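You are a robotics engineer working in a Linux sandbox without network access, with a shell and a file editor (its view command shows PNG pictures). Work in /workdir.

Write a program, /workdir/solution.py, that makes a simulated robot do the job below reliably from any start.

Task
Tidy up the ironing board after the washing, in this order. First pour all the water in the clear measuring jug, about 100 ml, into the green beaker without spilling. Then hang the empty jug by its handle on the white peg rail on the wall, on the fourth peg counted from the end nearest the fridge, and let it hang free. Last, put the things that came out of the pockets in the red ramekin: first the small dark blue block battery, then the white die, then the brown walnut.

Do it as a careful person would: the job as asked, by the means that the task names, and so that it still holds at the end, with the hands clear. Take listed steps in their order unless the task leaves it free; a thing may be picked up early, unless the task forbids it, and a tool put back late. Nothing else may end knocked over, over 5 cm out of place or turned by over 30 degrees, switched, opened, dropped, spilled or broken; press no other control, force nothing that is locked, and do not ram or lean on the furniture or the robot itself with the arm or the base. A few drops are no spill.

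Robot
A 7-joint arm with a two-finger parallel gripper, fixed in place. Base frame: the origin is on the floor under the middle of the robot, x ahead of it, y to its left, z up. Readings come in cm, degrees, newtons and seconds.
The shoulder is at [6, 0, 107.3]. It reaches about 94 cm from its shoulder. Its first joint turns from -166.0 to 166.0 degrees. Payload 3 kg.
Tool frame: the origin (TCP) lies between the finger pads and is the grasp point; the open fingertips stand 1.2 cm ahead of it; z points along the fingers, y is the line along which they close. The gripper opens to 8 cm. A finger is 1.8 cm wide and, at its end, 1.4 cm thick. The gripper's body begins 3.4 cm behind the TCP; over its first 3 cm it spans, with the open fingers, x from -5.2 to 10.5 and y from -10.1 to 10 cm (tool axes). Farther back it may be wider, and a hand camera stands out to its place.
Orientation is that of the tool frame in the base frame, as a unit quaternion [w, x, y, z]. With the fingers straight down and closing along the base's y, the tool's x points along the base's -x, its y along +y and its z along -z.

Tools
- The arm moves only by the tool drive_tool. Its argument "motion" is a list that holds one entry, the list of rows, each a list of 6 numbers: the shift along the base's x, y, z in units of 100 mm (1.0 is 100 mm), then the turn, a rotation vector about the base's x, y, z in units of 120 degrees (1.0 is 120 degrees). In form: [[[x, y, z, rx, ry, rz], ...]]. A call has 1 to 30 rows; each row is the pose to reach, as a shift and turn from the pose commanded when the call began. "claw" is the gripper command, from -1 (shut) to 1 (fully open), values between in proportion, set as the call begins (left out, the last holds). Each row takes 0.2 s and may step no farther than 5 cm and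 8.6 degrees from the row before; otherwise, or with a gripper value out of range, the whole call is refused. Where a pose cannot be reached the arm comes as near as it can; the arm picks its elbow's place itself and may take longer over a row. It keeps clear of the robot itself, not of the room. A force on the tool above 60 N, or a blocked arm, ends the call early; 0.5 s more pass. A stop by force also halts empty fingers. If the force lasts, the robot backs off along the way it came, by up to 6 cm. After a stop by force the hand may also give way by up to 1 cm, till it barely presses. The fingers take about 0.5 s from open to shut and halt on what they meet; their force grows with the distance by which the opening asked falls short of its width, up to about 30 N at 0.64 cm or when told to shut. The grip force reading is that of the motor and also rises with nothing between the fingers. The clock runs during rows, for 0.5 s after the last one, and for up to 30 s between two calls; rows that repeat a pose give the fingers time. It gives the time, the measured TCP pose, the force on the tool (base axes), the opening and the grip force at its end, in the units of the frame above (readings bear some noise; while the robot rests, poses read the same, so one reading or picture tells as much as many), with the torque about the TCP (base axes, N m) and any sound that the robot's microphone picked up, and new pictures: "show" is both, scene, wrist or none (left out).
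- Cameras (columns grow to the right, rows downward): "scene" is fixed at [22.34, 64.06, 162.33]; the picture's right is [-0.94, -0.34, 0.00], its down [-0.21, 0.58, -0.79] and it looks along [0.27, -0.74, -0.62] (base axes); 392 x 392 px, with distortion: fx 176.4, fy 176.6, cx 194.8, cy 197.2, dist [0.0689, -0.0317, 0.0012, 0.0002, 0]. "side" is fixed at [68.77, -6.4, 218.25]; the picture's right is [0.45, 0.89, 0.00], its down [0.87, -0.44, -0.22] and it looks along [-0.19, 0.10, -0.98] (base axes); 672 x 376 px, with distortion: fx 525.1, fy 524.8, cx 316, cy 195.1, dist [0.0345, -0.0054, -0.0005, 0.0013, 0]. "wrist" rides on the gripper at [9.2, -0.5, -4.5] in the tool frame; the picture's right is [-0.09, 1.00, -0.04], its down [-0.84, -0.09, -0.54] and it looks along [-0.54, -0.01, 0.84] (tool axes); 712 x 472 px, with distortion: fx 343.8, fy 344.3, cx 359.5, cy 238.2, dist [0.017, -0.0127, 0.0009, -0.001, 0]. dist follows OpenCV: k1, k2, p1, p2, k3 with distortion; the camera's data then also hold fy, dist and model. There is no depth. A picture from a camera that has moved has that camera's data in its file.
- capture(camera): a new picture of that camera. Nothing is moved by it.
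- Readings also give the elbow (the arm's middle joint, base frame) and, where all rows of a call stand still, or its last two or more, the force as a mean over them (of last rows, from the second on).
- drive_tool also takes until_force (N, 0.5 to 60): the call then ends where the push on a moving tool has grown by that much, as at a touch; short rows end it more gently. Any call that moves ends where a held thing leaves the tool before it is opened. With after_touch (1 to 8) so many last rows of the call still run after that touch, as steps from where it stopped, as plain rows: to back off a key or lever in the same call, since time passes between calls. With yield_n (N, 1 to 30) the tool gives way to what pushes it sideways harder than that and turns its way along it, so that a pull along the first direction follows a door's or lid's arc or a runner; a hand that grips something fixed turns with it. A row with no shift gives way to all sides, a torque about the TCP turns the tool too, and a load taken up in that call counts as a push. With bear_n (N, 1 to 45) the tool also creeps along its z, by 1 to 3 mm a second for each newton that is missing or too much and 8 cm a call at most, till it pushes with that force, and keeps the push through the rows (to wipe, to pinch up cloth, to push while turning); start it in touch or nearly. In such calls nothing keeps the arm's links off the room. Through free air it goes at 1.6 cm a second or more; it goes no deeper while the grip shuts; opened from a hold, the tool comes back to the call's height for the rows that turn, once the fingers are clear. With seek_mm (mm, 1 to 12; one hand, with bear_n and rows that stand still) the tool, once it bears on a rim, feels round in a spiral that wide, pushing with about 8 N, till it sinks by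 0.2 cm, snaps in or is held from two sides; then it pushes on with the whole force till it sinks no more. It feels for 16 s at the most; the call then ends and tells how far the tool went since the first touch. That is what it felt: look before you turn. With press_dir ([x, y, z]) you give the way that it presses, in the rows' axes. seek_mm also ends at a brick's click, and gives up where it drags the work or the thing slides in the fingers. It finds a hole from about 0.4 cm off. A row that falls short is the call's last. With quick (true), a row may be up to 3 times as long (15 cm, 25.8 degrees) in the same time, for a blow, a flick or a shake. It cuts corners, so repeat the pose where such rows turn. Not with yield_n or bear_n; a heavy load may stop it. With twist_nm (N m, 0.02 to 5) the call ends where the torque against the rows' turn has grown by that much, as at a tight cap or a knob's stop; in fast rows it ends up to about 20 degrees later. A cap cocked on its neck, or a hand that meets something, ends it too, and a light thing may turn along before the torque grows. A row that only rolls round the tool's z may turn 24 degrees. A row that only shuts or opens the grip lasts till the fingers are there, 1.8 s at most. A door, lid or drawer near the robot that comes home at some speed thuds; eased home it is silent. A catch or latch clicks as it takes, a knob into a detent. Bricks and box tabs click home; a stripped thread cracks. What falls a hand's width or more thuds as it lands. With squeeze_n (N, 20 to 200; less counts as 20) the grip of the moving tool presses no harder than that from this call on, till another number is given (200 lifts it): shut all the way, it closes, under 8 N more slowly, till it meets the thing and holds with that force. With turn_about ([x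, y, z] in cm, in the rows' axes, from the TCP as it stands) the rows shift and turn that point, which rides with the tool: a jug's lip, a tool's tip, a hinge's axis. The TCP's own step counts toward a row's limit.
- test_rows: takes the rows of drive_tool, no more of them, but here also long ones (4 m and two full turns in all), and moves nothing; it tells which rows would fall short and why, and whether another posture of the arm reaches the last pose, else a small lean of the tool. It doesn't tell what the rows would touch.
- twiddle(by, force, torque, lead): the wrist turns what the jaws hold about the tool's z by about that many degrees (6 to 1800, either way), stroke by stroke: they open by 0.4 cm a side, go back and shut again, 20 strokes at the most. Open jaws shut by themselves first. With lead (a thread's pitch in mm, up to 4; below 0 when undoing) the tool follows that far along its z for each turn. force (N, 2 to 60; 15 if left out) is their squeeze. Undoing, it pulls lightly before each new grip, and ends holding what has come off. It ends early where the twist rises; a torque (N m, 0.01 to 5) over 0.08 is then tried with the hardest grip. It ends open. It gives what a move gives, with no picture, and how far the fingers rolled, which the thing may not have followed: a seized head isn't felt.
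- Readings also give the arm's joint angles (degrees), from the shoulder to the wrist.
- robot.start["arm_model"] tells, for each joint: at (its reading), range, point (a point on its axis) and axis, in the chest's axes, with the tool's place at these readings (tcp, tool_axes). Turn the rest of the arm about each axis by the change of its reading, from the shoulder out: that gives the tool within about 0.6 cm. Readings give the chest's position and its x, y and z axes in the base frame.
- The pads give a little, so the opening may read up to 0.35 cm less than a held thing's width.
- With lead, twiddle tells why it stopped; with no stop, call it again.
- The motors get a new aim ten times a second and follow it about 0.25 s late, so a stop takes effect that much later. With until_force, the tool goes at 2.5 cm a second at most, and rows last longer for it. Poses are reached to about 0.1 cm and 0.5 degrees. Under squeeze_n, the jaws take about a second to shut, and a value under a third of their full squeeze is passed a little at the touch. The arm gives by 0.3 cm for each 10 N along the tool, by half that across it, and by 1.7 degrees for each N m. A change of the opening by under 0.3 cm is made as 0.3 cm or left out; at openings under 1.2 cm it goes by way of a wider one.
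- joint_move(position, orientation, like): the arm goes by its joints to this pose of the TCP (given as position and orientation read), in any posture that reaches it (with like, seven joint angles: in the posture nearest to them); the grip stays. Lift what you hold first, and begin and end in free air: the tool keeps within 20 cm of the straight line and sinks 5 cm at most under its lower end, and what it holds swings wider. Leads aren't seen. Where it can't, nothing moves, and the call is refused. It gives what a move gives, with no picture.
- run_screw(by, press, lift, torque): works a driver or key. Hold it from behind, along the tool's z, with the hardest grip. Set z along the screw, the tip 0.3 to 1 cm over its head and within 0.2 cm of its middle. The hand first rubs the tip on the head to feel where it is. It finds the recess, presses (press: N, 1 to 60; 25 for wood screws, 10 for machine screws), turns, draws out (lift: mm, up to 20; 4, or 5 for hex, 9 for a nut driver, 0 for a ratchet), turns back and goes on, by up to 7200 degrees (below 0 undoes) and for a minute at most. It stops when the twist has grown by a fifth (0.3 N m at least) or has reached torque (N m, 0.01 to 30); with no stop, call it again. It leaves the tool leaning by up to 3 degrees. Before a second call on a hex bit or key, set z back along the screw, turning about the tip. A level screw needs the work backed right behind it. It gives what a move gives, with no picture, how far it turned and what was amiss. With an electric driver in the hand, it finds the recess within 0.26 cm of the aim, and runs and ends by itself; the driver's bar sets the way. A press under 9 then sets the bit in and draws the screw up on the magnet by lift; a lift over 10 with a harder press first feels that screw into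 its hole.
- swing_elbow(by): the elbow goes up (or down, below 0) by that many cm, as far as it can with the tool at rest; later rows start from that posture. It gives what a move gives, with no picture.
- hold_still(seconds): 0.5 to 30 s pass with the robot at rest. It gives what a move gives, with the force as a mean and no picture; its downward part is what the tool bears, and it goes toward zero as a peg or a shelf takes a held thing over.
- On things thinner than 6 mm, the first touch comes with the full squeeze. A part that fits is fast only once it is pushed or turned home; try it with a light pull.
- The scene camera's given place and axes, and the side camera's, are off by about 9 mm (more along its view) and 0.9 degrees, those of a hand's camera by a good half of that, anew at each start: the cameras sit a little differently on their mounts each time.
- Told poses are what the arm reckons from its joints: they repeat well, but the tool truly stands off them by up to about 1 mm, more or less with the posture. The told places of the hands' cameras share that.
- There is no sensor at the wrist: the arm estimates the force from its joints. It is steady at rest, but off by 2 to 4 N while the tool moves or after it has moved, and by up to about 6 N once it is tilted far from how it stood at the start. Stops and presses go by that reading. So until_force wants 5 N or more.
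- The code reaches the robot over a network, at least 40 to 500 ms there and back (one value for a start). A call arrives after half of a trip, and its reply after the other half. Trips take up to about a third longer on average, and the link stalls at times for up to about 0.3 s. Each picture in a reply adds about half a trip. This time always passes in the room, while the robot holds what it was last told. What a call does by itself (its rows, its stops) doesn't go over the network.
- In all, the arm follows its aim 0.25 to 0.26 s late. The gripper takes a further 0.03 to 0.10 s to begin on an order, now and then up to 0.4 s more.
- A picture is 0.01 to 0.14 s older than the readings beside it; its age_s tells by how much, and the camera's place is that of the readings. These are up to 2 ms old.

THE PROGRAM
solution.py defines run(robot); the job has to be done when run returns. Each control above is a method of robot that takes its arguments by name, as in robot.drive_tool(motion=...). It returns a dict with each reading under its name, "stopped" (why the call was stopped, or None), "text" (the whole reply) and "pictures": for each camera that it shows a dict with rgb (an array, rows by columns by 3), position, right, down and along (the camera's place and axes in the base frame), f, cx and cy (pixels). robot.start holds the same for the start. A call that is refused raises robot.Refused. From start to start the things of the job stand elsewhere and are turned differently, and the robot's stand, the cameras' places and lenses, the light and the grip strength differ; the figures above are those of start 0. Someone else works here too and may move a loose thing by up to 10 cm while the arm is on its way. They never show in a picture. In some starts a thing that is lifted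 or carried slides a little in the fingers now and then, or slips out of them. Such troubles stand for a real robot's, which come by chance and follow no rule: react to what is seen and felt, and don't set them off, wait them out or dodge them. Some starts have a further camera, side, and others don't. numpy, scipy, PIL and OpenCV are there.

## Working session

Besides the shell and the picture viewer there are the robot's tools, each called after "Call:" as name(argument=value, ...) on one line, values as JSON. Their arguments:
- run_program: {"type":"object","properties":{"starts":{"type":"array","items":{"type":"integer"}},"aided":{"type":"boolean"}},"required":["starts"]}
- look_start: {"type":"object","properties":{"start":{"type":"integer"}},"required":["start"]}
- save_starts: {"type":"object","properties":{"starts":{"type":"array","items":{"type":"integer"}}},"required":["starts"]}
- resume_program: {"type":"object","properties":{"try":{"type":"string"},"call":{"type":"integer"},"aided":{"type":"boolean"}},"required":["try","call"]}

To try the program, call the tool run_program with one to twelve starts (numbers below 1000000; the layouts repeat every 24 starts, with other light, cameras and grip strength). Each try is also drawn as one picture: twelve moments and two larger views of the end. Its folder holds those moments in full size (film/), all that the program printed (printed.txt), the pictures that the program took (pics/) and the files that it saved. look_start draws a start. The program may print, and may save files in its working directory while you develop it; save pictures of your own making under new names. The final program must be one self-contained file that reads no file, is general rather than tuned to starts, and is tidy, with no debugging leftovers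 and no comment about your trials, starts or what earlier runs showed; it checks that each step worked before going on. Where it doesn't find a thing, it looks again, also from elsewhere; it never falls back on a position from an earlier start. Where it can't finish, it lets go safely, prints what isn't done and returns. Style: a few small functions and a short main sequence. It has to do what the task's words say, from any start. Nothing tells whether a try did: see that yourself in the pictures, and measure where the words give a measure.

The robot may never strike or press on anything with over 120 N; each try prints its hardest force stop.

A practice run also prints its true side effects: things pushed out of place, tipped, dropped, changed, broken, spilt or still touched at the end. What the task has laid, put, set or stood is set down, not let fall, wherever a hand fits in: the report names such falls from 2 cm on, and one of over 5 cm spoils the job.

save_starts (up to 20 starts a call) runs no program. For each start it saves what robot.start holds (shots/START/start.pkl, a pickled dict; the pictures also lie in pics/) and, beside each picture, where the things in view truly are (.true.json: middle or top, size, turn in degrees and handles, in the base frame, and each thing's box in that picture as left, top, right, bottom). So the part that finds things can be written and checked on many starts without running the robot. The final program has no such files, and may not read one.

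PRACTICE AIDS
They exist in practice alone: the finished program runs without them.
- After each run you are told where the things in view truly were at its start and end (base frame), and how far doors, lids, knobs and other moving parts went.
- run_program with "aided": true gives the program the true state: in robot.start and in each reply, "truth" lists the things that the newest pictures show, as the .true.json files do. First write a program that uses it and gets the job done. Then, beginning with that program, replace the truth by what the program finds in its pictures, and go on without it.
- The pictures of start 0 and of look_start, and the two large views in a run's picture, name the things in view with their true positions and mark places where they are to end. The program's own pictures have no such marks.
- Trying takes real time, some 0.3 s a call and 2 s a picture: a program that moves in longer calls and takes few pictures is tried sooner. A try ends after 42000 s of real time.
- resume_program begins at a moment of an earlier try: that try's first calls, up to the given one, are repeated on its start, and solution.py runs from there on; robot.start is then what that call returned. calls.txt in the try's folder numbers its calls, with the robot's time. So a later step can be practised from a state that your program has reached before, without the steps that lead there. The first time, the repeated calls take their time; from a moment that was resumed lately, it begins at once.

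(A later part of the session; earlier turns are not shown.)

```bash
cd /workdir && cat dev/p6_hands.py dev/p7_job.py
```

```text
# ---------------------------------------------------------------- taking, carrying and setting down
# A grasp is the tool's pose in a thing's frame. A way is a list of poses of the carried thing; "ways" are
# many of them side by side, as a list of pose arrays.

HOVER = shift(z=-7)
JUG_WALL = 0.45


def hull(thing, step=1.0):
    """Balls (x, y, z, radius) on the outside of a thing; more of them with a smaller step."""
    if thing is JUG:
        points = np.vstack([ring(5, 0.3, 9), JUG_RIM[::8], JUG_HANDLE, [(9.6, 0, 7)]])
        return np.vstack([np.c_[points, np.full(len(points), 0.4)], (0, 0, 5.3, 5.4), (0, 0, 9, 5.6)])
    body, sides = thing.bulk[0], np.stack(combinations(*[span(1, step)] * 3), -1)
    sides = sides[np.abs(sides).max(1) == 1]
    points = (unit(sides) if body.radius else sides) * (body.half_size + body.radius * (X + Y))
    return np.c_[apply(body.pose, points), np.full(len(points), 0.2)]


def rim_grasps(leans):
    """Grasps of the jug's wall on either side, leaning toward the handle, with the camera on the upper side."""
    side, lean = combinations((-1, 1), leans)
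    grasps = (shift(0, 5.82 * side, 13.1) @ turn(X, -3.4 * side) @ turn(Y, lean) @ FINGERS_DOWN @
              turn(Z, 180 * (lean < 0)))
    return grasps, np.full(len(side), JUG_WALL), np.full(len(side), 3.5), (30 - np.abs(lean)) / 15


def pinches(thing, pose):
    """Grasps of a small thing from above: with its widths there, the play around it, and their costs."""
    points = apply(attitude(pose), hull(thing)[:, :3] - place(thing.middle))
    level_axis = pose[:3, np.argmin(np.abs(pose[2, :2]))]
    yaw, lean, sideways, along, play = combinations(np.arange(0, 360, 30 if thing is WALNUT else 90), span(60, 12),
                                                    span(12, 12), span(0.9 * (thing is BATTERY), 0.9), (1.0, 2.2))
    headings = turn(Z, bearing(level_axis) + yaw)
    widths, height = np.ptp(points @ headings[:, :3, 1].T, axis=0), np.ptp(points[:, 2])
    tips = 0.9 if thing is WALNUT else max(0.6, height - 1.3)
    tools = (at(place(pose @ thing.middle)) @ headings @ shift(along, 0, tips + 0.8 - height / 2) @ turn(Y, lean) @
             turn(X, sideways) @ shift(z=0.4 + np.abs(sideways) / 40 + np.abs(lean) / 200) @ FINGERS_DOWN)
    slants = np.interp(np.abs(lean), (0, 36, 60), (0, 1.2, 5)) + np.abs(sideways) / 10
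    return inverse(pose) @ tools, widths, play, slants + np.abs(along) + 1 / play + widths - widths.min()


def rate_grasps(room, thing, poses, choices, onward):
    """For a thing at any of the poses: postures above its grasps, their costs, and their pose and grasp."""
    model, (grasps, widths, plays, costs) = room.arm.model, choices
    pose, grasp = combinations(np.arange(len(poses)), np.arange(len(grasps)))
    tools = poses[pose] @ grasps[grasp]
    index, above = model.postures(tools @ HOVER)
    pose, grasp = pose[index], grasp[index]
    costs = costs[grasp] + model.strain(above, room.solids(thing), fingers(8)) / 4
    costs, down = model.trace(costs, above, [tools[index]], room.solids(thing), fingers((widths + plays)[grasp]))
    live = np.isfinite(costs)
    if onward and live.any():
        costs[live] += rate_ways(room, thing, down[live], grasps[grasp[live]], *onward(room))[0].min(1)
    return above, costs, pose, grasp


def rise(tools, goals):
    """The tool poses, straight up or down at the goals' height."""
    return at((place(goals) - place(tools)) * Z) @ tools


def halfway(shoulder, starts, goals, spin):
    """Tool poses between others, fingers down and in easy reach; spun by 180 they lead the long way round."""
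    middle = (place(starts) + place(goals)) / 2 - shoulder
    middle[:, :2] *= (length(middle[:, :2]).clip(38, 62) / length(middle[:, :2]))[:, None]
    return at(shoulder + middle) @ turn(Z, bearing(starts[:, :3, 1] + goals[:, :3, 1]) - 90 + spin) @ FINGERS_DOWN


def rate_ways(room, thing, joints, grasps, ways, endings, costs, but=()):
    """Costs (grasps, ways) of carrying a thing up, across to the ways and along them, and the poses passed.

    On `endings` the thing may touch anything, and the hand may touch what is in `but`.
    """
    model, spins = room.arm.model, (None, 0, 180) if thing is JUG else (None,)
    grasp, way = combinations(np.arange(len(grasps)), np.arange(len(costs)))
    ways, endings = ([poses[way] @ grasps[grasp] for poses in part] for part in (ways, endings))
    tip, load = fingers(np.full(len(way), 3.0)), np.tile(hull(thing), (len(way), 1, 1))
    load[..., :3] = apply(inverse(grasps)[grasp], load[..., :3])
    raised, totals = rise(model.forward(joints)[0][grasp], ways[0]), []
    stops = np.array([ways[0] if spin is None else halfway(model.shoulder, raised, ways[0], spin) for spin in spins])
    for stop in stops:
        carried = model.trace(costs[way], joints[grasp], [raised, stop, *ways], room.solids(thing),
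                              np.concatenate([tip, load], 1))
        totals.append(model.trace(*carried, endings, room.solids(thing, *but), tip)[0])
    return np.min(totals, 0).reshape(len(grasps), -1), [raised, stops[np.argmin(totals, 0), np.arange(len(way))]]


def take(room, thing, onward=None, leans=None):
    """Grasp a thing so that it can go on to the ways that `onward` gives, and lift it a little."""
    arm, pose = room.arm, shift()
    for _ in range(4):
        before, pose = pose, room.locate(thing)
        grasps, widths, plays, _ = choices = rim_grasps(leans) if thing is JUG else pinches(thing, pose)
        above, costs, _, grasp = rate_grasps(room, thing, pose[None], choices, onward)
        best = grasp[arm.travel(above, costs + length(above - arm.joints) / 600, room.solids(), f"the {thing.name}")]
        arm.grip(widths[best] + plays[best])
        room.close_views.pop(thing)
        if room.still_there(thing, pose, room.snap()) or length(place(pose) - place(before)) < 0.3:
            break
    else:
        raise Trouble(f"the {thing.name} is not where it was seen")
    room.poses[thing], room.grasp = pose, grasps[best]
    pick_up(room, thing, widths[best])


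def pick_up(room, thing, width):
    arm, room.way_out = room.arm, [room.carried]
    if not arm.ease(room.poses[thing] @ room.grasp, 10, 0.5):
        raise Trouble(f"the fingers did not get down to the {thing.name}")
    arm.grip(0)
    if abs(arm.opening - width) > 0.25 + width / 5:
        arm.grip(arm.opening + 2)
        raise Trouble(f"the fingers missed the {thing.name}")
    room.held, room.held_width, room.way_out = thing, arm.opening, []
    room.lifted.add(thing)
    move_held(room, shift(z=2.5) @ room.carried, step=0.7)
    check_grip(room)


def take_jug(room, onward, leans):
    """Take the jug; if it cannot go on from how it stands, it is first stood in a better way."""
    try:
        take(room, JUG, onward, leans)
    except NoWay:
        take(room, JUG, leans=(-30, -15, -1, 1, 15, 30))
        set_down(room, onward, leans)
        take(room, JUG, onward, leans)


def slipped(room):
    return room.held and room.arm.opening < 0.5 * room.held_width


def check_grip(room):
    """Look up: follow what was moved, and see how the held thing sits in the fingers now."""
    view = room.snap()
    if room.held is JUG:
        room.grasp = inverse(jug_in_hand(view.from_hand(), inverse(room.grasp)))
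    return view


def jug_in_hand(view, pose):
    """The jug's pose in the tool's frame: near the one it had, unless the view clearly shows that it slid."""
    spin, around, down = combinations(span(24, 2), span(9, 1.5), np.arange(-1.6, 0.5, 0.4))
    (near, near_score), (slid, slid_score) = (
        JUG.fit([view], guesses, (0.1, 0.04, 0.1, 0.9, 0.6, 0.6, 0), (4, 3, 2, 1.2), 4, pivot=shift())
        for guesses in (turn(X, span(2, 2)) @ pose, turn(Y, spin) @ pose @ turn(Z, around) @ shift(z=down)))
    return (pose, near, slid)[np.argmax([0.3, near_score, slid_score - 0.07])]


def move_held(room, *poses, step=2.0):
    arrived = room.arm.drive(*[pose @ room.grasp for pose in poses], step=step, step_degrees=2 * step)
    if slipped(room):
        raise Trouble(f"the {room.held.name} slipped out of the fingers")
    if not arrived:
        raise Trouble(f"the arm did not get through ({room.arm.reading['stopped'] or 'it fell short'})")


def carry(room, what, ways, endings, *more):
    """Carry the held thing to the beginning of the best of the ways; return that way and its ending."""
    costs, passed = rate_ways(room, room.held, room.arm.joints[None], room.grasp[None], ways, endings, *more)
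    best = cheapest(costs[0], what)
    move_held(room, *[tools[best] @ inverse(room.grasp) for tools in passed], ways[0][best])
    return [poses[best] for poses in ways], [poses[best] for poses in endings]


def lower(room, pose, slack):
    """Ease the held thing down to a pose, or till it touches just short of it."""
    room.way_out.insert(0, room.carried)
    if not room.arm.ease(pose @ room.grasp, 7, slack) or slipped(room):
        raise Trouble(f"the {room.held.name} did not get down to its place")


def let_go(room, play, *way_out):
    """Open the fingers by a little, take the hand away, and open them fully."""
    room.poses[room.held], room.held, room.way_out = room.carried, None, way_out
    room.arm.grip(room.held_width + play)
    withdraw(room)
    room.arm.grip(8)


def withdraw(room):
    way_out, room.way_out = room.way_out, []
    if way_out:
        move_held(room, *way_out, step=1.3)


def standing_ways(room, onward, leans):
    """Ways to stand the held thing on free spots; the jug so that it can go on from there to those of `onward`."""
    thing, reach = room.held, 8 if room.held is JUG else 6
    spots = room.free_spots(thing, reach)
    spots = place(spots[inset(place(inverse(room.board) @ spots)) > reach])
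    spots = spots[np.linspace(0, len(spots) - 1, 40).astype(int)] + (room.poses[thing][2, 3] - room.board[2, 3]) * Z
    poses = (at(spots) @ turn(Z, range(0, 360, 30))[:, None] @ attitude(room.poses[thing])).reshape(-1, 4, 4)
    pose, height = combinations(np.arange(len(poses)), (5, 13))
    ways, later = [shift(z=height) @ poses[pose], shift(z=2) @ poses[pose]], np.full(len(poses), 30.0)
    if onward:
        first = rate_ways(room, thing, room.arm.joints[None], room.grasp[None], ways, [poses[pose]], height / 20)[0]
        few = (np.argsort(first.reshape(12, 40, 2).min(2))[:, :3] + 40 * np.arange(12)[:, None]).ravel()
        _, costs, index, _ = rate_grasps(room, thing, poses[few], rim_grasps(leans), onward)
        np.minimum.at(later, few[index], costs)
    return ways, [poses[pose]], later[pose] + height / 20


def set_down(room, onward=None, leans=None):
    for _ in range(3):
        way, (pose,) = carry(room, f"set the {room.held.name} down", *standing_ways(room, onward, leans))
        known = dict(room.poses)
        check_grip(room)
        if all(room.poses[thing] is known[thing] for thing in known):
            break
    move_held(room, way[-1])
    check_grip(room)
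    lower(room, shift(z=-1.2) @ pose, 4)
    let_go(room, 3, room.arm.pose @ HOVER @ inverse(room.grasp))


def stand_back(room):
    """After trouble: get the hand into the clear, and set down what it still holds."""
    room.arm.rest(1)
    if slipped(room):
        below = place(room.carried) - place(room.poses[room.held])
        room.poses[room.held], room.held = at(below * (X + Y)) @ room.poses[room.held], None
    withdraw(room)
    if room.held:
        set_down(room)
    room.arm.grip(8)


# ---------------------------------------------------------------- pouring

JUG_LIP = np.array([-7.2, 0, 14.5])
POUR_LEANS = (30, 15)
HANG_LEANS = (-30,)


def pouring_ways(room):
    """Ways to tip the jug over the beaker from any side. They begin high up, with the beaker in view."""
    heading, ahead = combinations(np.arange(0, 360, 15), (5, 1))
    mouth = at(place(room.poses[BEAKER] @ BEAKER.middle @ BEAKER.middle)) @ turn(Z, heading)
    poses = [mouth @ shift(back, 0, above) @ turn(Y, -tilt) @ at(-JUG_LIP) for tilt, back, above in
             ((30, -ahead, 14), (40, 0, 3.6), (55, 0.6, 2.7), (68, 1, 1.2), (90, 1, 0.3), (102, 1, 0.3))]
    return poses[:3], poses[3:], 1 - ahead / 5


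def pour(room):
    if not emptied(room):
        room.locate(BEAKER)
        take_jug(room, pouring_ways, POUR_LEANS)
        way, tipping = approach(room, BEAKER, pouring_ways)
        move_held(room, way[-1], step=0.3)
        move_held(room, *tipping, step=1.0)  # in one go: a trickle would spray
        check_grip(room)
        move_held(room, tipping[-1], step=0.3)
        room.arm.rest(2)
        room.tipped = True
        withdraw(room)
        set_down(room, hanging_ways, HANG_LEANS)
        if not emptied(room):
            raise Trouble("there is still water in the jug")


def emptied(room):
    """Whether the jug was tipped all the way and shows no water."""
    return room.tipped and not JUG.holds_water(room.locate(JUG), room.close_views[JUG][-1])


def approach(room, vessel, ways):
    """Carry the held thing along the best way to a vessel, and anew if that is no longer there."""
    room.close_views.pop(vessel, None)
    for _ in range(4):
        seen = room.poses[vessel]
        way, ending = carry(room, f"the {vessel.name}", *ways(room))
        for pose in way:
            move_held(room, pose)
            room.way_out.insert(0, pose)
            if not room.still_there(vessel, seen, check_grip(room)):
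                break
        else:
            return way, ending
        withdraw(room)
        if room.poses[vessel] is seen:
            break
    raise Trouble(f"the {vessel.name} is not where it was seen")


# ---------------------------------------------------------------- hanging

HANDLE_GAP = np.array([7.33, 0, 10.2])
HANDLE_CROOK = np.array([8.25, 0, 11.85])


def hanging_ways(room):
    """Ways to pass the handle over the peg's knob and rest it on the peg, and for the hand to leave.

    The jug is tipped as it will hang, with its mouth to either side and turned a little from the wall.
    """
    side, tilt, outward = combinations((-1, 1), (55, 61, 67), (10, 16))
    tipped = turn(Z, 90 + side * (90 - outward)) @ turn(Y, -tilt)
    peg = room.rail @ PEG_PLACES[PEG_NUMBER - 1]
    near, through, seated = (peg @ shift(0, depth, PEG_SLOPE * depth) @ tipped @ at(-point)
                             for depth, point in ((-4.5, HANDLE_GAP), (2.2, HANDLE_GAP), (2.4, HANDLE_CROOK)))
    below = peg @ shift(0, -15, -24) @ tipped @ turn(Y, tilt) @ at(-HANDLE_GAP)
    drawn = seated @ at(place(turn(Y, HANG_LEANS[0]) @ shift(z=5)))
    return [below, near], [through, seated, drawn, at(-5 * peg[:3, 1]) @ drawn], 1.2 * (tilt > 65)


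def hang(room):
    room.rail, _ = RAIL.fit(room.rail_views, room.rail, (0.2, 0.2, 0.2, 0, 0, 0.3, 0.005), (1, 1))
    take_jug(room, hanging_ways, HANG_LEANS)
    (below, near), (through, seated, *leaving) = carry(room, "the peg", *hanging_ways(room))
    check_grip(room)
    move_held(room, near)
    room.way_out = [near, below]
    thread(room, near, through)
    lower(room, seated, 1.2)
    let_go(room, 5.5, *leaving)
    check_hanging(room)


def thread(room, near, through):
    """Pass the handle over the knob, taking new aim whenever it butts against it."""
    for _ in range(3):
        check_grip(room)
        move_held(room, near, step=0.7)
        if room.arm.ease(through @ room.grasp, 9, 0.7):
            return check_grip(room)
        move_held(room, near, step=0.7)
    raise Trouble("the handle does not go over the peg")


def check_hanging(room):
    peg, released = room.rail @ PEG_PLACES[PEG_NUMBER - 1], room.poses[JUG]
    views = [room.look(place(released @ JUG.middle), 32, bearing(peg[:3, 1]) + swing, 70) for swing in (-25, 25)]
    depth, roll, yaw, tilt = combinations(np.arange(1.5, 6, 0.7), span(10, 5), span(15, 5), span(10, 5))
    guesses = (peg @ shift(0, depth, PEG_SLOPE * depth) @ turn(Z, yaw) @ turn(X, roll) @ turn(Y, tilt) @
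               attitude(inverse(peg) @ released) @ at(-HANDLE_CROOK))
    pose, score = JUG.fit(views, guesses, (0.3, 0.3, 0.3, 2, 2, 2, 0), (3, 2, 1))
    if score < JUG.least:
        del room.poses[JUG]
        raise Trouble("the jug does not hang on the peg")
    room.fixtures["jug"] = [solid.carried(pose) for solid in JUG.bulk]
    room.put_away(JUG)


# ---------------------------------------------------------------- filling the ramekin

RAMEKIN_FLOOR = 0.6
RAMEKIN_SPOTS = disc(2.5, 0.25)
FINGER_BACK = [(0, 1.2), (0.7, 1.2), *np.linspace((1.4, 1.2), (2.6, -2.2), 7), (5, -3.2)]
RELEASE_PLAY = 0.6


def ground(room, points):
    """Below points, given from the ramekin's foot: the height of it or its contents, and the free floor around."""
    radius = length(points[..., :2])
    height, free = np.interp(radius, (3.25, 3.75), (RAMEKIN_FLOOR, 4.4)), 3.6 - radius
    for thing, pose in room.contents.items():
        body = thing.bulk[0].carried(pose)
        distance = body.distance(points * (X + Y) + place(body.pose) * Z)
        top = 2 * place(body.pose)[2] - RAMEKIN_FLOOR + 0.2
        height, free = np.maximum(height, np.where(distance < 0.1, top, 0)), np.minimum(free, distance)
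    return height, free


def lowest(room, shapes):
    """For clouds of points and the places in the ramekin: the height at which each cloud comes to rest there."""
    return np.stack([(ground(room, spot + shapes)[0] - shapes[..., 2]).max(1) for spot in RAMEKIN_SPOTS], 1)


def room_left(room, body):
    """The radius of the free floor that is left with a solid at each of the places in the ramekin."""
    return np.minimum(body.distance(RAMEKIN_SPOTS - RAMEKIN_SPOTS[:, None]), ground(room, RAMEKIN_SPOTS)[1]).max(1)


def stowing_ways(room):
    """Ways to bring the held thing deep into the ramekin, where it leaves the most room for the next."""
    thing, foot = room.held, place(room.poses[RAMEKIN])
    leans = np.vstack([ring(lean, 0, count + 1)[1:] for lean, count in ((0, 1), (11, 8), (21, 12), (31, 8), (50, 12))])
    tools = (turn(leans)[:, None] @ turn(Z, np.arange(0, 360, 20)) @ FINGERS_DOWN).reshape(-1, 4, 4)
    spins = attitude(tools @ inverse(room.grasp)) @ inverse(thing.middle)
    hand = np.array([(x, side * ((room.held_width + RELEASE_PLAY) / 2 + y), z)
                     for x in (-0.9, 0, 0.9) for side in (-1, 1) for y, z in FINGER_BACK])
    rests = lowest(room, apply(spins, hull(thing, 0.5)[:, :3]))
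    heights = np.maximum(rests, lowest(room, apply(spins @ room.grasp, hand)))
    ups, middle = (spins @ inverse(room.poses[thing]))[:, :3, 2], place(room.poses[thing] @ thing.middle)[2] - foot[2]
    if thing is POCKET_THINGS[-1]:
        falls, costs = heights - rests, 3 * rests - 8 * ground(room, RAMEKIN_SPOTS)[1]
    else:
        falls, landed = heights - RAMEKIN_FLOOR - middle, at(-middle * ups * (X + Y)) @ spins
        costs = -22 * np.array([room_left(room, thing.bulk[0].carried(pose)) for pose in landed])
        costs += 30 * (rests - RAMEKIN_FLOOR - middle > 1.6)
    costs += 0.7 * falls + 8 * np.maximum(falls - 1.7, 0)
    spot, tilts = costs.argmin(1), np.degrees(np.arccos(ups[:, 2].clip(-1, 1)))
    heights = heights[np.arange(len(spot)), spot]
    poses = at(foot + RAMEKIN_SPOTS[spot]) @ shift(z=heights) @ spins
    costs = costs.min(1) + tilts / 50 + (thing is BATTERY) * np.maximum(tilts - 22, 0) / 2
    costs += 25 * (tools[:, 2, 2] > -0.8)
    pose, height = combinations(np.arange(len(poses)), (8, 13, 20))
    ways = [shift(z=z - heights[pose]) @ poses[pose] for z in (height, 8)]
    return ways, [poses[pose]], costs[pose] + np.abs(height - 13) / 8, [RAMEKIN]


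def stow(room, thing):
    if not lies_inside(room, thing):
        take(room, thing)
        way, (pose,) = approach(room, RAMEKIN, stowing_ways)
        put_in(room, way[-1], pose)
        if not lies_inside(room, thing):
            raise Trouble(f"the {thing.name} is not in the ramekin")
    room.put_away(thing)


def put_in(room, above, pose):
    """Lower the held thing into the ramekin and let go; where it meets the rim, aim nearer to the middle."""
    inward = (place(room.poses[RAMEKIN]) - place(pose @ room.held.middle)) * (X + Y)
    for nearer in at(np.outer((0, 0.4, 1), inward)):
        move_held(room, nearer @ above)
        if attempt(lower, room, nearer @ pose, 1.5):
            return let_go(room, RELEASE_PLAY, nearer @ above)
    raise Trouble(f"the {room.held.name} does not go into the ramekin")


def lies_inside(room, thing):
    """Look into the ramekin: note how its contents lie, and tell whether the thing is among them."""
    foot = at(place(room.locate(RAMEKIN)))
    for inside in [*room.contents, *room.lifted & {thing}]:
        pose, score = inside.search(room.close_views[RAMEKIN][-1:], foot @ at(disc(2.5, 0.5) + RAMEKIN_FLOOR * Z))
        if score > 0.26:
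            room.contents[inside] = inverse(foot) @ pose
    return thing in room.contents


# ---------------------------------------------------------------- the job

POCKET_THINGS = [BATTERY, DIE, WALNUT]


def survey(room):
    room.find_board()
    room.find_things()
    room.find_rail()


def attempt(step, *arguments):
    try:
        step(*arguments)
    except Trouble as trouble:
        print(f"Trouble: {trouble}.")
        return False
    return True


def persist(room, step, *arguments):
    """Try a step a few times, with the hand cleared after each failure; tell whether it worked."""
    for _ in range(8):
        if attempt(step, room, *arguments):
            return True
        if not any(attempt(stand_back, room) for _ in range(3)):
            break
    return False


def run(robot):
    room = Room(robot)
    steps = [("finding the things", survey), ("pouring the water", pour), ("hanging up the jug", hang)]
    steps += [(f"putting the {thing.name} in the ramekin", stow, thing) for thing in POCKET_THINGS]
    while steps and persist(room, *steps[0][1:]):
        steps.pop(0)
    print("Not done: " + ", ".join(step[0] for step in steps) + "." if steps else "All done.")
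```

```bash
cd /workdir && cat dev/p1_geometry.py dev/p2_arm.py dev/p5_room.py
```

```text
"""Pour the jug into the beaker, hang it on the fourth peg, and put the pocket things in the ramekin.

Lengths are in cm and angles in degrees; poses are 4 x 4 matrices in the base frame. Things are found
with the wrist camera, by fitting their outlines to pictures from several sides. Each motion is picked
from many candidates that are first traced with a model of the arm and of its surroundings.
"""
import copy
import itertools
from functools import lru_cache, reduce

import cv2
import numpy as np
from scipy.optimize import least_squares
from scipy.spatial.transform import Rotation

X, Y, Z = np.eye(3)


class Trouble(Exception):
    """A step did not work."""


class NoWay(Trouble):
    """All the motions that would do something are blocked."""


# ---------------------------------------------------------------- geometry

def shift(x=0.0, y=0.0, z=0.0):
    """Pose of a shift; like the other helpers here it also takes arrays and then gives many poses."""
    offset = np.stack(np.broadcast_arrays(x, y, z), -1)
    pose = np.tile(np.eye(4), offset.shape[:-1] + (1, 1))
    pose[..., :3, 3] = offset
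    return pose


def at(point):
    return shift(*np.moveaxis(np.asarray(point, float), -1, 0))


def turn(axis, degrees=1.0):
    vector = np.radians(np.asarray(degrees, float))[..., None] * axis
    pose = np.tile(np.eye(4), vector.shape[:-1] + (1, 1))
    pose[..., :3, :3] = Rotation.from_rotvec(vector.reshape(-1, 3)).as_matrix().reshape(vector.shape + (3,))
    return pose


def place(pose):
    return pose[..., :3, 3]


def attitude(pose):
    return at(-place(pose)) @ pose


def bearing(vector):
    return np.degrees(np.arctan2(vector[..., 1], vector[..., 0]))


def length(vector):
    return np.linalg.norm(vector, axis=-1)


def unit(vector):
    return vector / (length(vector)[..., None] + 1e-9)


def apply(pose, points):
    """Points (..., n, 3) carried by poses (..., 4, 4)."""
    return points @ np.swapaxes(pose[..., :3, :3], -1, -2) + pose[..., None, :3, 3]


def difference(start, end):
    """Shift and rotation vector that lead from one pose to another."""
    spin = end[..., :3, :3] @ np.swapaxes(start[..., :3, :3], -1, -2)
    vector = Rotation.from_matrix(spin.reshape(-1, 3, 3)).as_rotvec(degrees=True)
    return place(end) - place(start), vector.reshape(spin.shape[:-1])


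def between(start, end, step, step_degrees):
    """Poses on the straight way to `end`, that one included."""
    offset, spin = difference(start, end)
    count = int(max(length(offset).max() / step, length(spin).max() / step_degrees)) + 1
    return [at(place(start) + part * offset) @ turn(spin, part) @ attitude(start)
            for part in np.arange(1, count + 1) / count]


def combinations(*choices):
    """All combinations of the choices, as one flat array for each."""
    return [axis.ravel() for axis in np.meshgrid(*choices, indexing="ij")]


def span(reach, step):
    return np.arange(-reach, reach + step / 2, step)


def disc(radius, step):
    points = np.stack(combinations(span(radius, step), span(radius, step), 0), -1)
    return points[length(points) <= radius]


inverse = np.linalg.inv
FINGERS_DOWN = turn(Y, 180)


class Solid:
    """A box about a pose, widened in its x-y plane by a radius; with no width it is a cylinder."""

    def __init__(self, pose, half_size, radius=0.0):
        self.pose, self.into, self.half_size, self.radius = pose, inverse(pose), np.array(half_size, float), radius

    def carried(self, pose):
        return Solid(pose @ self.pose, self.half_size, self.radius)

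    def distance(self, points):
        beyond = np.abs(apply(self.into, points)) - self.half_size
        side = np.hypot(np.maximum(beyond[..., 0], 0), np.maximum(beyond[..., 1], 0)) - self.radius
        end = beyond[..., 2]
        return np.hypot(np.maximum(side, 0), np.maximum(end, 0)) + np.minimum(np.maximum(side, end), 0)


# ---------------------------------------------------------------- the arm

# Balls (x, y, z, radius) that cover the gripper's body and the flange, in the tool frame.
HAND_BALLS = np.array([(0, y, z, 2.2) for y in np.linspace(-8.3, 8.3, 7) for z in (-5.3, -8.8)] + [
    (-3.6, 0, -6.3, 2.5), (6, 0, -8.5, 1.2), (1.3, -7.3, -13, 2.3), (-1.3, -7.3, -13, 2.3),
    (0, 7.5, -11.5, 1.5), (0, 0, -13.5, 4.9), (0, 0, -19, 5.2), (0, 0, -26, 5.5)])
# The arm's foot, the mast and the mast's head: middle from the shoulder, half size, radius.
STAND = [((0, 0, -20), (0, 0, 28), 11), ((-22, 18, 5), (0, 0, 40), 5), ((-21, 20, 47.5), (0, 0, 5), 10.5)]
EASY_RANGE = np.array([(-155, 155), (-90, 90), (-150, 150), (31, 160), (-155, 155), (10, 145), (-203, 113)])
HOME = np.array([0, -22, 0, 85, 0, 117, 0.0])


def fingers(openings):
    """Balls that cover the fingers, for each of the openings."""
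    return np.array([[(0, side * (opening / 2 + y), z, 1.0) for side in (-1, 1) for y, z in ((0.6, 0.1), (1.7, -2.2))]
                     for opening in np.atleast_1d(openings)])


class ArmModel:
    """Kinematics and clearance of the arm, for many postures (n, 7) at once."""

    def __init__(self, start, camera_mount):
        model, chest = start["arm_model"], np.array(start["chest position"])
        self.zero, self.axes = np.array(model["at"]), unit(np.array(model["axis"]))
        self.points = np.array(model["point"]) + chest
        self.tool = at(model["tcp"] + chest)
        self.tool[:3, :3] = Rotation.from_matrix(np.transpose(model["tool_axes"])).as_matrix()
        self.shoulder = self.points[0]
        self.hand = np.vstack([HAND_BALLS, [*place(camera_mount @ shift(z=-1.6)), 2.5]])
        self.stand = [Solid(at(self.shoulder + middle), *size) for middle, *size in STAND]

    def forward(self, joints):
        """Tool poses, and a point on each joint's axis with that axis."""
        pose, points, axes = shift(np.zeros(len(joints))), [], []
        turns = at(self.points) @ turn(self.axes, joints - self.zero) @ at(-self.points)
        for i in range(7):
            points.append(pose[:, :3, :3] @ self.points[i] + place(pose))
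            axes.append(pose[:, :3, :3] @ self.axes[i])
            pose = pose @ turns[:, i]
        return pose @ self.tool, np.stack(points, 1), np.stack(axes, 1)

    def solve(self, joints, goal, rounds):
        """Postures near `joints` that reach the goals, and whether they do."""
        for _ in range(rounds):
            pose, points, axes = self.forward(joints)
            offset, spin = difference(pose, goal)
            error = np.hstack([offset / 30, np.radians(spin)])
            effect = np.concatenate([np.cross(axes, place(pose)[:, None] - points) / 30, axes], 2)
            normal = np.swapaxes(effect, 1, 2) @ effect + 1e-3 * np.eye(6)
            step = np.degrees(effect @ np.linalg.solve(normal, error[..., None]))[..., 0]
            joints = joints + step / np.maximum(1, np.abs(step).max(1, keepdims=True) / 20)
            joints[:, 3] = np.maximum(joints[:, 3], 18)
        return joints, length(error) < 0.02

    def postures(self, goals):
        """Postures with different elbow places for the goals, and the goal that each belongs to."""
        index, swing = combinations(np.arange(len(goals)), (-45, 0, 45))
        seeds = np.tile([0, 20, 0, 85, 0, 75, -45.0], (len(index), 1))
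        seeds[:, 0] = bearing(place(goals[index] @ shift(z=-20)) - self.shoulder) + swing
        seeds[:, 2] = -swing
        joints, reached = self.solve(seeds, goals[index], 20)
        if not reached.any():
            raise NoWay("that is out of the arm's reach")
        joints[:, 6] = (joints[:, 6] + 225) % 360 - 225
        return index[reached], joints[reached]

    def margins(self, joints, solids, tip):
        """How far the arm's parts are from solids and its joints from their ends, in units of a fair margin.

        `tip` are the balls that cover the fingers and what they hold.
        """
        pose, points, axes = self.forward(joints)
        elbow, wrist, bulge = points[:, 3], points[:, 5], 7 * axes[:, 5]
        links = np.stack([wrist, wrist + bulge, wrist + bulge - 12 * axes[:, 4], wrist - 24 * axes[:, 4], elbow], 1)
        centres = np.concatenate([links, apply(pose, self.hand[:, :3]), apply(pose, tip[..., :3])], 1)
        radii = np.r_[7, 7, 6, 7, 11, self.hand[:, 3], tip[0, :, 3]]
        gaps = reduce(np.minimum, (solid.distance(centres) for solid in self.stand + solids)) - radii
        slack = np.minimum(joints - EASY_RANGE[:, 0], EASY_RANGE[:, 1] - joints)
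        return np.hstack([gaps / (0.8 + radii / 5), slack / 12])

    def leeway(self, joints, solids, tip):
        """What has to be added to the margins so that the arm may leave these postures."""
        return np.maximum(0.2 - self.margins(joints, solids, tip), 0)

    def strain(self, joints, solids, tip, leeway=0.0):
        """The cost of postures for their narrow margins; infinite where there is none."""
        nearness = np.exp(-np.maximum(self.margins(joints, solids, tip) + leeway, 0))
        parts, ends = nearness[:, :-7], nearness[:, -7:]
        cost = 3 * length(parts) + (ends + 4 * ends ** 3).sum(1) + (joints[:, 2] / 150) ** 2
        return np.where(nearness.max(1) < 1, cost, np.inf)

    def trace(self, costs, joints, path, solids, tip):
        """Costs with those of driving along paths (a list of pose arrays) added, and the postures at the end."""
        costs, joints, worst = costs.copy(), joints.copy(), np.zeros(len(joints))
        leeway = self.leeway(joints, solids, tip)
        for start, end in zip([self.forward(joints)[0], *path], path):
            for goal in between(start, end, 4, 12):
                live = np.isfinite(costs + worst)
                if live.any():
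                    moved, reached = self.solve(joints[live], goal[live], 3)
                    step = np.abs(moved - joints[live]).max(1)
                    worst[live] = np.maximum(worst[live], self.strain(moved, solids, tip[live], leeway[live]))
                    costs[live] += np.where(reached & (step < 35), step / 400, np.inf)
                    joints[live] = moved
        return costs + worst, joints

    def route(self, start, goal, solids, tip):
        """Postures that lead clear from one to another: directly, or by way of two drawn-in ones."""
        ends, random = np.array([start, goal]), np.random.default_rng(0)
        leeway = self.leeway(start[None], solids, tip)
        strains = self.strain(np.linspace(start, goal, 30), solids, tip, leeway)
        if strains.max() < strains[[0, -1]].max() + 1:
            return ends
        homes = np.array([np.r_[q[0] + q[2] * np.cos(np.radians(q[1])), HOME[1:6], q[6]] for q in ends])
        stops = ends + random.random((200, 2, 1)) * (homes - ends + random.normal(0, 20, (200, 2, 7)))
        ways = np.array([(start, *pair, goal) for pair in stops])
        postures = np.linspace(ways[:, :-1], ways[:, 1:], 16, axis=2).reshape(-1, 7)
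        costs = self.strain(postures, solids, tip, leeway).reshape(len(ways), -1).mean(1)
        costs += length(np.diff(ways, axis=1)).sum(1) / 400
        return ways[np.argmin(costs)] if np.isfinite(costs).any() else None


def cheapest(costs, what):
    if not np.isfinite(costs).any():
        raise NoWay(f"there is no clear way to {what}")
    return int(np.argmin(costs))


class Arm:
    """The robot's controls, in terms of poses."""

    def __init__(self, robot):
        self.robot, self.reading = robot, robot.start
        self.mount = inverse(self.pose) @ camera_pose(robot.start["pictures"]["wrist"])
        self.model = ArmModel(robot.start, self.mount)

    @property
    def pose(self):
        spin = Rotation.from_quat(np.roll(self.reading["orientation"], -1)).as_rotvec(degrees=True)
        return at(self.reading["position"]) @ turn(spin)

    @property
    def joints(self):
        return np.array(self.reading["joint angles"], float)

    @property
    def opening(self):
        return self.reading["grip_width"]

    def reached(self, pose):
        offset, spin = difference(self.pose, pose)
        return not self.reading["stopped"] and length(offset) < 0.7 and length(spin) < 2.5

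    def drive(self, *path, step=3.0, step_degrees=6.0, **options):
        """Drive straight from pose to pose; tell whether the last one was reached unhindered."""
        poses = [pose for start, end in zip([self.pose, *path], path)
                 for pose in between(start, end, step, step_degrees)] + [path[-1]]
        for first in range(0, len(poses), 30):
            offset, spin = difference(self.pose, np.array(poses[first:first + 30]))
            self.reading = self.robot.drive_tool(motion=[np.hstack([offset / 10, spin / 120]).tolist()], **options)
            if not self.reached(poses[first:first + 30][-1]):
                return False
        return True

    def ease(self, pose, force, slack):
        """Drive slowly to a pose, but only till a touch; tell whether the tool got within `slack` of it."""
        self.drive(pose, step=0.5, until_force=force)
        return length(place(self.pose) - place(pose)) < slack

    def grip(self, opening):
        self.reading = self.robot.drive_tool(motion=[[[0.0] * 6] * 4], claw=min(opening / 4 - 1, 1))

    def rest(self, seconds):
        self.reading = self.robot.hold_still(seconds=seconds)

    def travel(self, postures, costs, solids, what):
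        """Go by the joints to the cheapest posture to which the way is clear; tell which one that is."""
        for choice in np.argsort(costs)[:min(8, np.isfinite(costs).sum())]:
            way = self.model.route(self.joints, postures[choice], solids, fingers(self.opening))
            if way is not None and all(map(self.set_joints, way[1:])):
                return choice
        raise NoWay(f"there is no clear way to {what}")

    def set_joints(self, goal):
        """Go to a posture in short moves; where the robot refuses one, the tool is driven along its way."""
        count = int(np.ceil((np.abs(goal - self.joints) / ([40] * 6 + [100])).max()))
        for joints in np.linspace(self.joints, goal, count + 1)[1:]:
            poses = self.model.forward(np.linspace(self.joints, joints, 4)[1:])[0]
            quaternion = np.roll(Rotation.from_matrix(poses[-1, :3, :3]).as_quat(), 1)
            try:
                self.reading = self.robot.joint_move(position=place(poses[-1]).tolist(),
                                                     orientation=quaternion.tolist(), like=joints.tolist())
            except self.robot.Refused:
                self.drive(*poses)
            if not self.reached(poses[-1]):
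                return False
        return True


# ---------------------------------------------------------------- looking

class Room:
    """The arm, and what its camera has found out about the workplace."""

    def __init__(self, robot):
        self.arm, self.calibration = Arm(robot), Calibration()
        self.board = self.rail = self.held = self.grasp = self.held_width = None
        self.loose, self.lifted, self.tipped, self.poses, self.contents = list(THINGS), set(), False, {}, {}
        self.board_views, self.rail_views, self.close_views, self.way_out = [], [], {}, []
        self.fixtures = {name: [Solid(at(picture["position"]), (0, 0, 4), 6)]
                         for name, picture in robot.start["pictures"].items() if name != "wrist"}

    @property
    def carried(self):
        """Where the grasp puts the thing for which it was chosen."""
        return self.arm.pose @ inverse(self.grasp)

    def solids(self, *but):
        """All that is in the way, but for the given things and fixtures."""
        groups = {thing: [solid.carried(pose) for solid in thing.bulk] for thing, pose in self.poses.items()}
        return [solid for key, group in {**self.fixtures, **groups}.items() if key not in but for solid in group]

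    def free_spots(self, thing, margin=0.3):
        """Poses on the board, a centimetre apart, where no other thing stands."""
        spots = self.board @ at(CLOTH)
        for solid in self.solids(thing, "board"):
            spots = spots[solid.distance(place(spots) + Z) > margin]
        return spots

    def snap(self):
        picture = self.arm.robot.capture(camera="wrist")["pictures"]["wrist"]
        view = View(picture, self.arm.pose, self.arm.opening, self.calibration)
        if len(self.calibration.features) < 16 and not self.held:
            self.calibration.add(view)
        if self.board is not None:
            view.balance(self.board)
            self.notice_changes(view)
        return view

    def look(self, target, distance, heading, pitch, roll=None):
        """View a point from about this distance, along this heading, and pitched up from straight down."""
        arm, solids = self.arm, self.solids()
        stretch, swerve, nod, rolls = combinations((1, 1.25), span(30, 15), span(30, 15), np.arange(0, 360, 45))
        cameras = (at(target) @ turn(Z, heading) @ turn(Y, nod - pitch) @ turn(X, swerve) @
                   shift(z=stretch * distance) @ FINGERS_DOWN @ turn(Z, 90 + rolls))
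        wishes = 8 * (stretch - 1) + (swerve ** 2 + nod ** 2) / 200
        wishes = wishes if roll is None else wishes + 4 * (1 - np.cos(np.radians(rolls - roll)))
        index, joints = arm.model.postures(cameras @ inverse(arm.mount))
        costs = wishes[index] + arm.model.strain(joints, solids, fingers(arm.opening))
        arm.travel(joints, costs + length(joints - arm.joints) / 200, solids, "a viewpoint")
        return self.snap()

    def clear_of(self, view, *but):
        return view.without({thing: pose for thing, pose in self.poses.items() if thing not in (self.held, *but)})

    def search(self, thing, views, count=None):
        """A thing's best pose and score, anywhere on the board or on so many spots around where it was."""
        spots = self.free_spots(thing)
        if count:
            spots = spots[np.argsort(length(place(spots) - place(self.poses[thing])))[:count]]
        return thing.search([self.clear_of(view, thing, JUG) for view in views], spots)

    def sees(self, thing, view):
        """The score of a thing where it is known to be; sharp edges count even where it is too dark for tints."""
        poses = shift(*combinations(*[span(0.24, 0.08)] * 3)) @ self.poses[thing]
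        return max(thing.score([view], poses).max(), Shape.score(thing, [view], poses).max() - 0.18)

    def follow(self, thing, view):
        """Whether a view shows a thing to stand elsewhere; its pose then follows."""
        pose, score = self.search(thing, [view], 450)
        moved = score > max(thing.least + 0.05, self.sees(thing, view) + 0.13) and thing.shown(view, pose) > 0.35
        if moved:
            self.poses[thing] = pose
            self.close_views.pop(thing, None)
        return moved

    def notice_changes(self, view):
        """Follow the things that should be plain to see in a view, but are not."""
        for thing, pose in list(self.poses.items()):
            if thing not in (self.held, JUG) and length(place(pose) - place(view.pose)) < 50:
                if thing.shown(self.clear_of(view, thing), pose) > 0.9 and self.sees(thing, view) < 0.7 * thing.least:
                    self.follow(thing, view)

    def still_there(self, thing, pose, view):
        """Whether a view leaves no doubt that a thing still has this pose."""
        if self.poses[thing] is not pose or thing.shown(view, pose) < 0.25:
            return self.poses[thing] is pose
        return not self.follow(thing, view) and self.sees(thing, view) > 0.6 * thing.least

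    def find_board(self):
        shoulder, views = self.arm.model.shoulder, self.board_views
        for headings in ((5, 45, 85), (65, 25, -25)):
            views += [self.look(shoulder + place(turn(Z, h) @ shift(55, 0, -20)), 66, h, 28, 0) for h in headings]
            board, score = fit_board(views, shoulder)
            if score > 0.35:
                self.board = board
                self.fixtures["wall"] = [Solid(board @ shift(y=42), (200, 20, 200)),
                                         Solid(board @ shift(0, 21, 55), (200, 8, 10))]
                self.fixtures["board"] = [Solid(board @ shift(12), (62, 19, 17))]
                return
        raise Trouble("the ironing board is not to be seen")

    def find_things(self):
        """Look over the whole board, for its exact height and for all that stands on it."""
        heading = bearing(self.board[:3, 1])
        views = [self.look(place(self.board @ shift(x)), 48, heading + swing, 15, roll)
                 for x, swing, roll in ((-18, 0, 0), (-8, 90, 0), (16, -90, 0), (24, 0, 180))]
        self.board = level(views, BOARD.fit(self.board_views + views, self.board,
                                            (1, 1, 1, 0, 0, 1, 0.01), (3, 3, 1.5))[0])
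        self.fixtures["board"] = [Solid(self.board @ shift(12, 0, -3), (62, 19, 3))]
        self.poses, self.close_views = {}, {}
        for thing in self.loose:
            pose, score = self.search(thing, views)
            if score > 0.8 * thing.least:
                self.poses[thing] = pose

    def find_rail(self):
        heading = bearing(self.board[:3, 1])
        for pitch in (70, 55):
            views = [self.look(place(self.board @ shift(x, 22, 55)), 50, heading, pitch, 0) for x in (25, 0)]
            peg = place(fit_rail(views, self.board)[0] @ PEG_PLACES[PEG_NUMBER - 1])
            self.rail_views += views + [self.look(peg, 27, heading + swing, pitch) for swing in (-35, 35)]
            self.rail = fit_rail(self.rail_views, self.board)[0]
            if PEG.score(self.rail_views, self.rail @ PEG_PLACES).min() > 0.27:
                self.fixtures["wall"] = rail_solids(self.rail)
                return
        raise Trouble("the peg rail is not to be seen")

    def locate(self, thing):
        """A thing's exact pose, from close views; if it is not where it was, the board is searched again."""
        for attempt in range(4):
            if thing in self.close_views:
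                break
            if attempt == 2 or thing not in self.poses:
                self.find_things()
            if thing in self.poses:
                middle = place(self.poses[thing] @ thing.middle)
                heading = bearing(middle - self.arm.model.shoulder) + 25 * attempt
                sides = ((-60, 35), (60, 35), (0, 0)) if thing in (JUG, RAMEKIN) else ((-60, 25), (60, 25))
                views = [self.look(middle, 32 if thing is JUG else 25, heading + swing, pitch) for swing, pitch in sides]
                pose, score = self.search(thing, views, 450)
                if score > thing.least and thing.score(views[-1:], pose[None])[0] > 0.7 * thing.least:
                    self.poses[thing], self.close_views[thing] = pose, views
        if thing not in self.close_views:
            raise Trouble(f"the {thing.name} is not to be seen")
        return self.poses[thing]

    def put_away(self, thing):
        self.loose.remove(thing)
        del self.poses[thing]
```

```bash
cd /workdir && python3 tmp/pv.py 029_start147 20 21 22; cat tmp/ed.py; cat tmp/sum.sh
```

```text
def sub(f,a,b):
    f='/workdir/dev/'+f+'.py'; s=open(f).read(); assert s.count(a)==1,(f,a,s.count(a)); open(f,'w').write(s.replace(a,b))
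def cut(f,a,b,new):
    f='/workdir/dev/'+f+'.py'; s=open(f).read(); i=s.index(a); j=s.index(b,i) if b else len(s); open(f,'w').write(s[:i]+new+s[j:])
#!/bin/bash
# sum.sh NNN : short digest of the logs of a run
for d in /workdir/runs/$1_start*; do echo "== ${d##*/} $(tail -1 $d/log.txt) falls $(grep RELEASE $d/log.txt | awk '{printf "%s ",$4}')"; python3 - $d <<'P'
import sys,re,numpy as np
for l in open(sys.argv[1]+'/log.txt'):
    l=re.sub(r' +',' ',l.rstrip()); A=[np.array(x.split(),float) for x in re.findall(r'\[([-\d\. ]+)\]',l)]
    if ' grip ' in l:
        if np.abs(A[0]).max()>.45 or np.abs(A[1]).max()>3 or len(A)>2 and np.abs(A[2][[0,2,-3,-1]]).max()>.4: print(l[:150])
    elif 'SHORT' in l:
        if 'set_down/lower' not in l or abs(A[0][2]+1.2)>.7: print(l[:90])
    elif re.search(r'PRINT(?! All)|MOVED|FOLL|thud|Error|still \w+ False',l): print(l[:150])
    elif ' still ' in l:
        sh,se=float(l.split()[-3]),float(l.split()[-1])
        if se<(.35 if 'jug' in l else .12 if 'beaker' in l else .22) and sh>.25 or sh<.25 and 'beaker' not in l: print(l)
P
done
```

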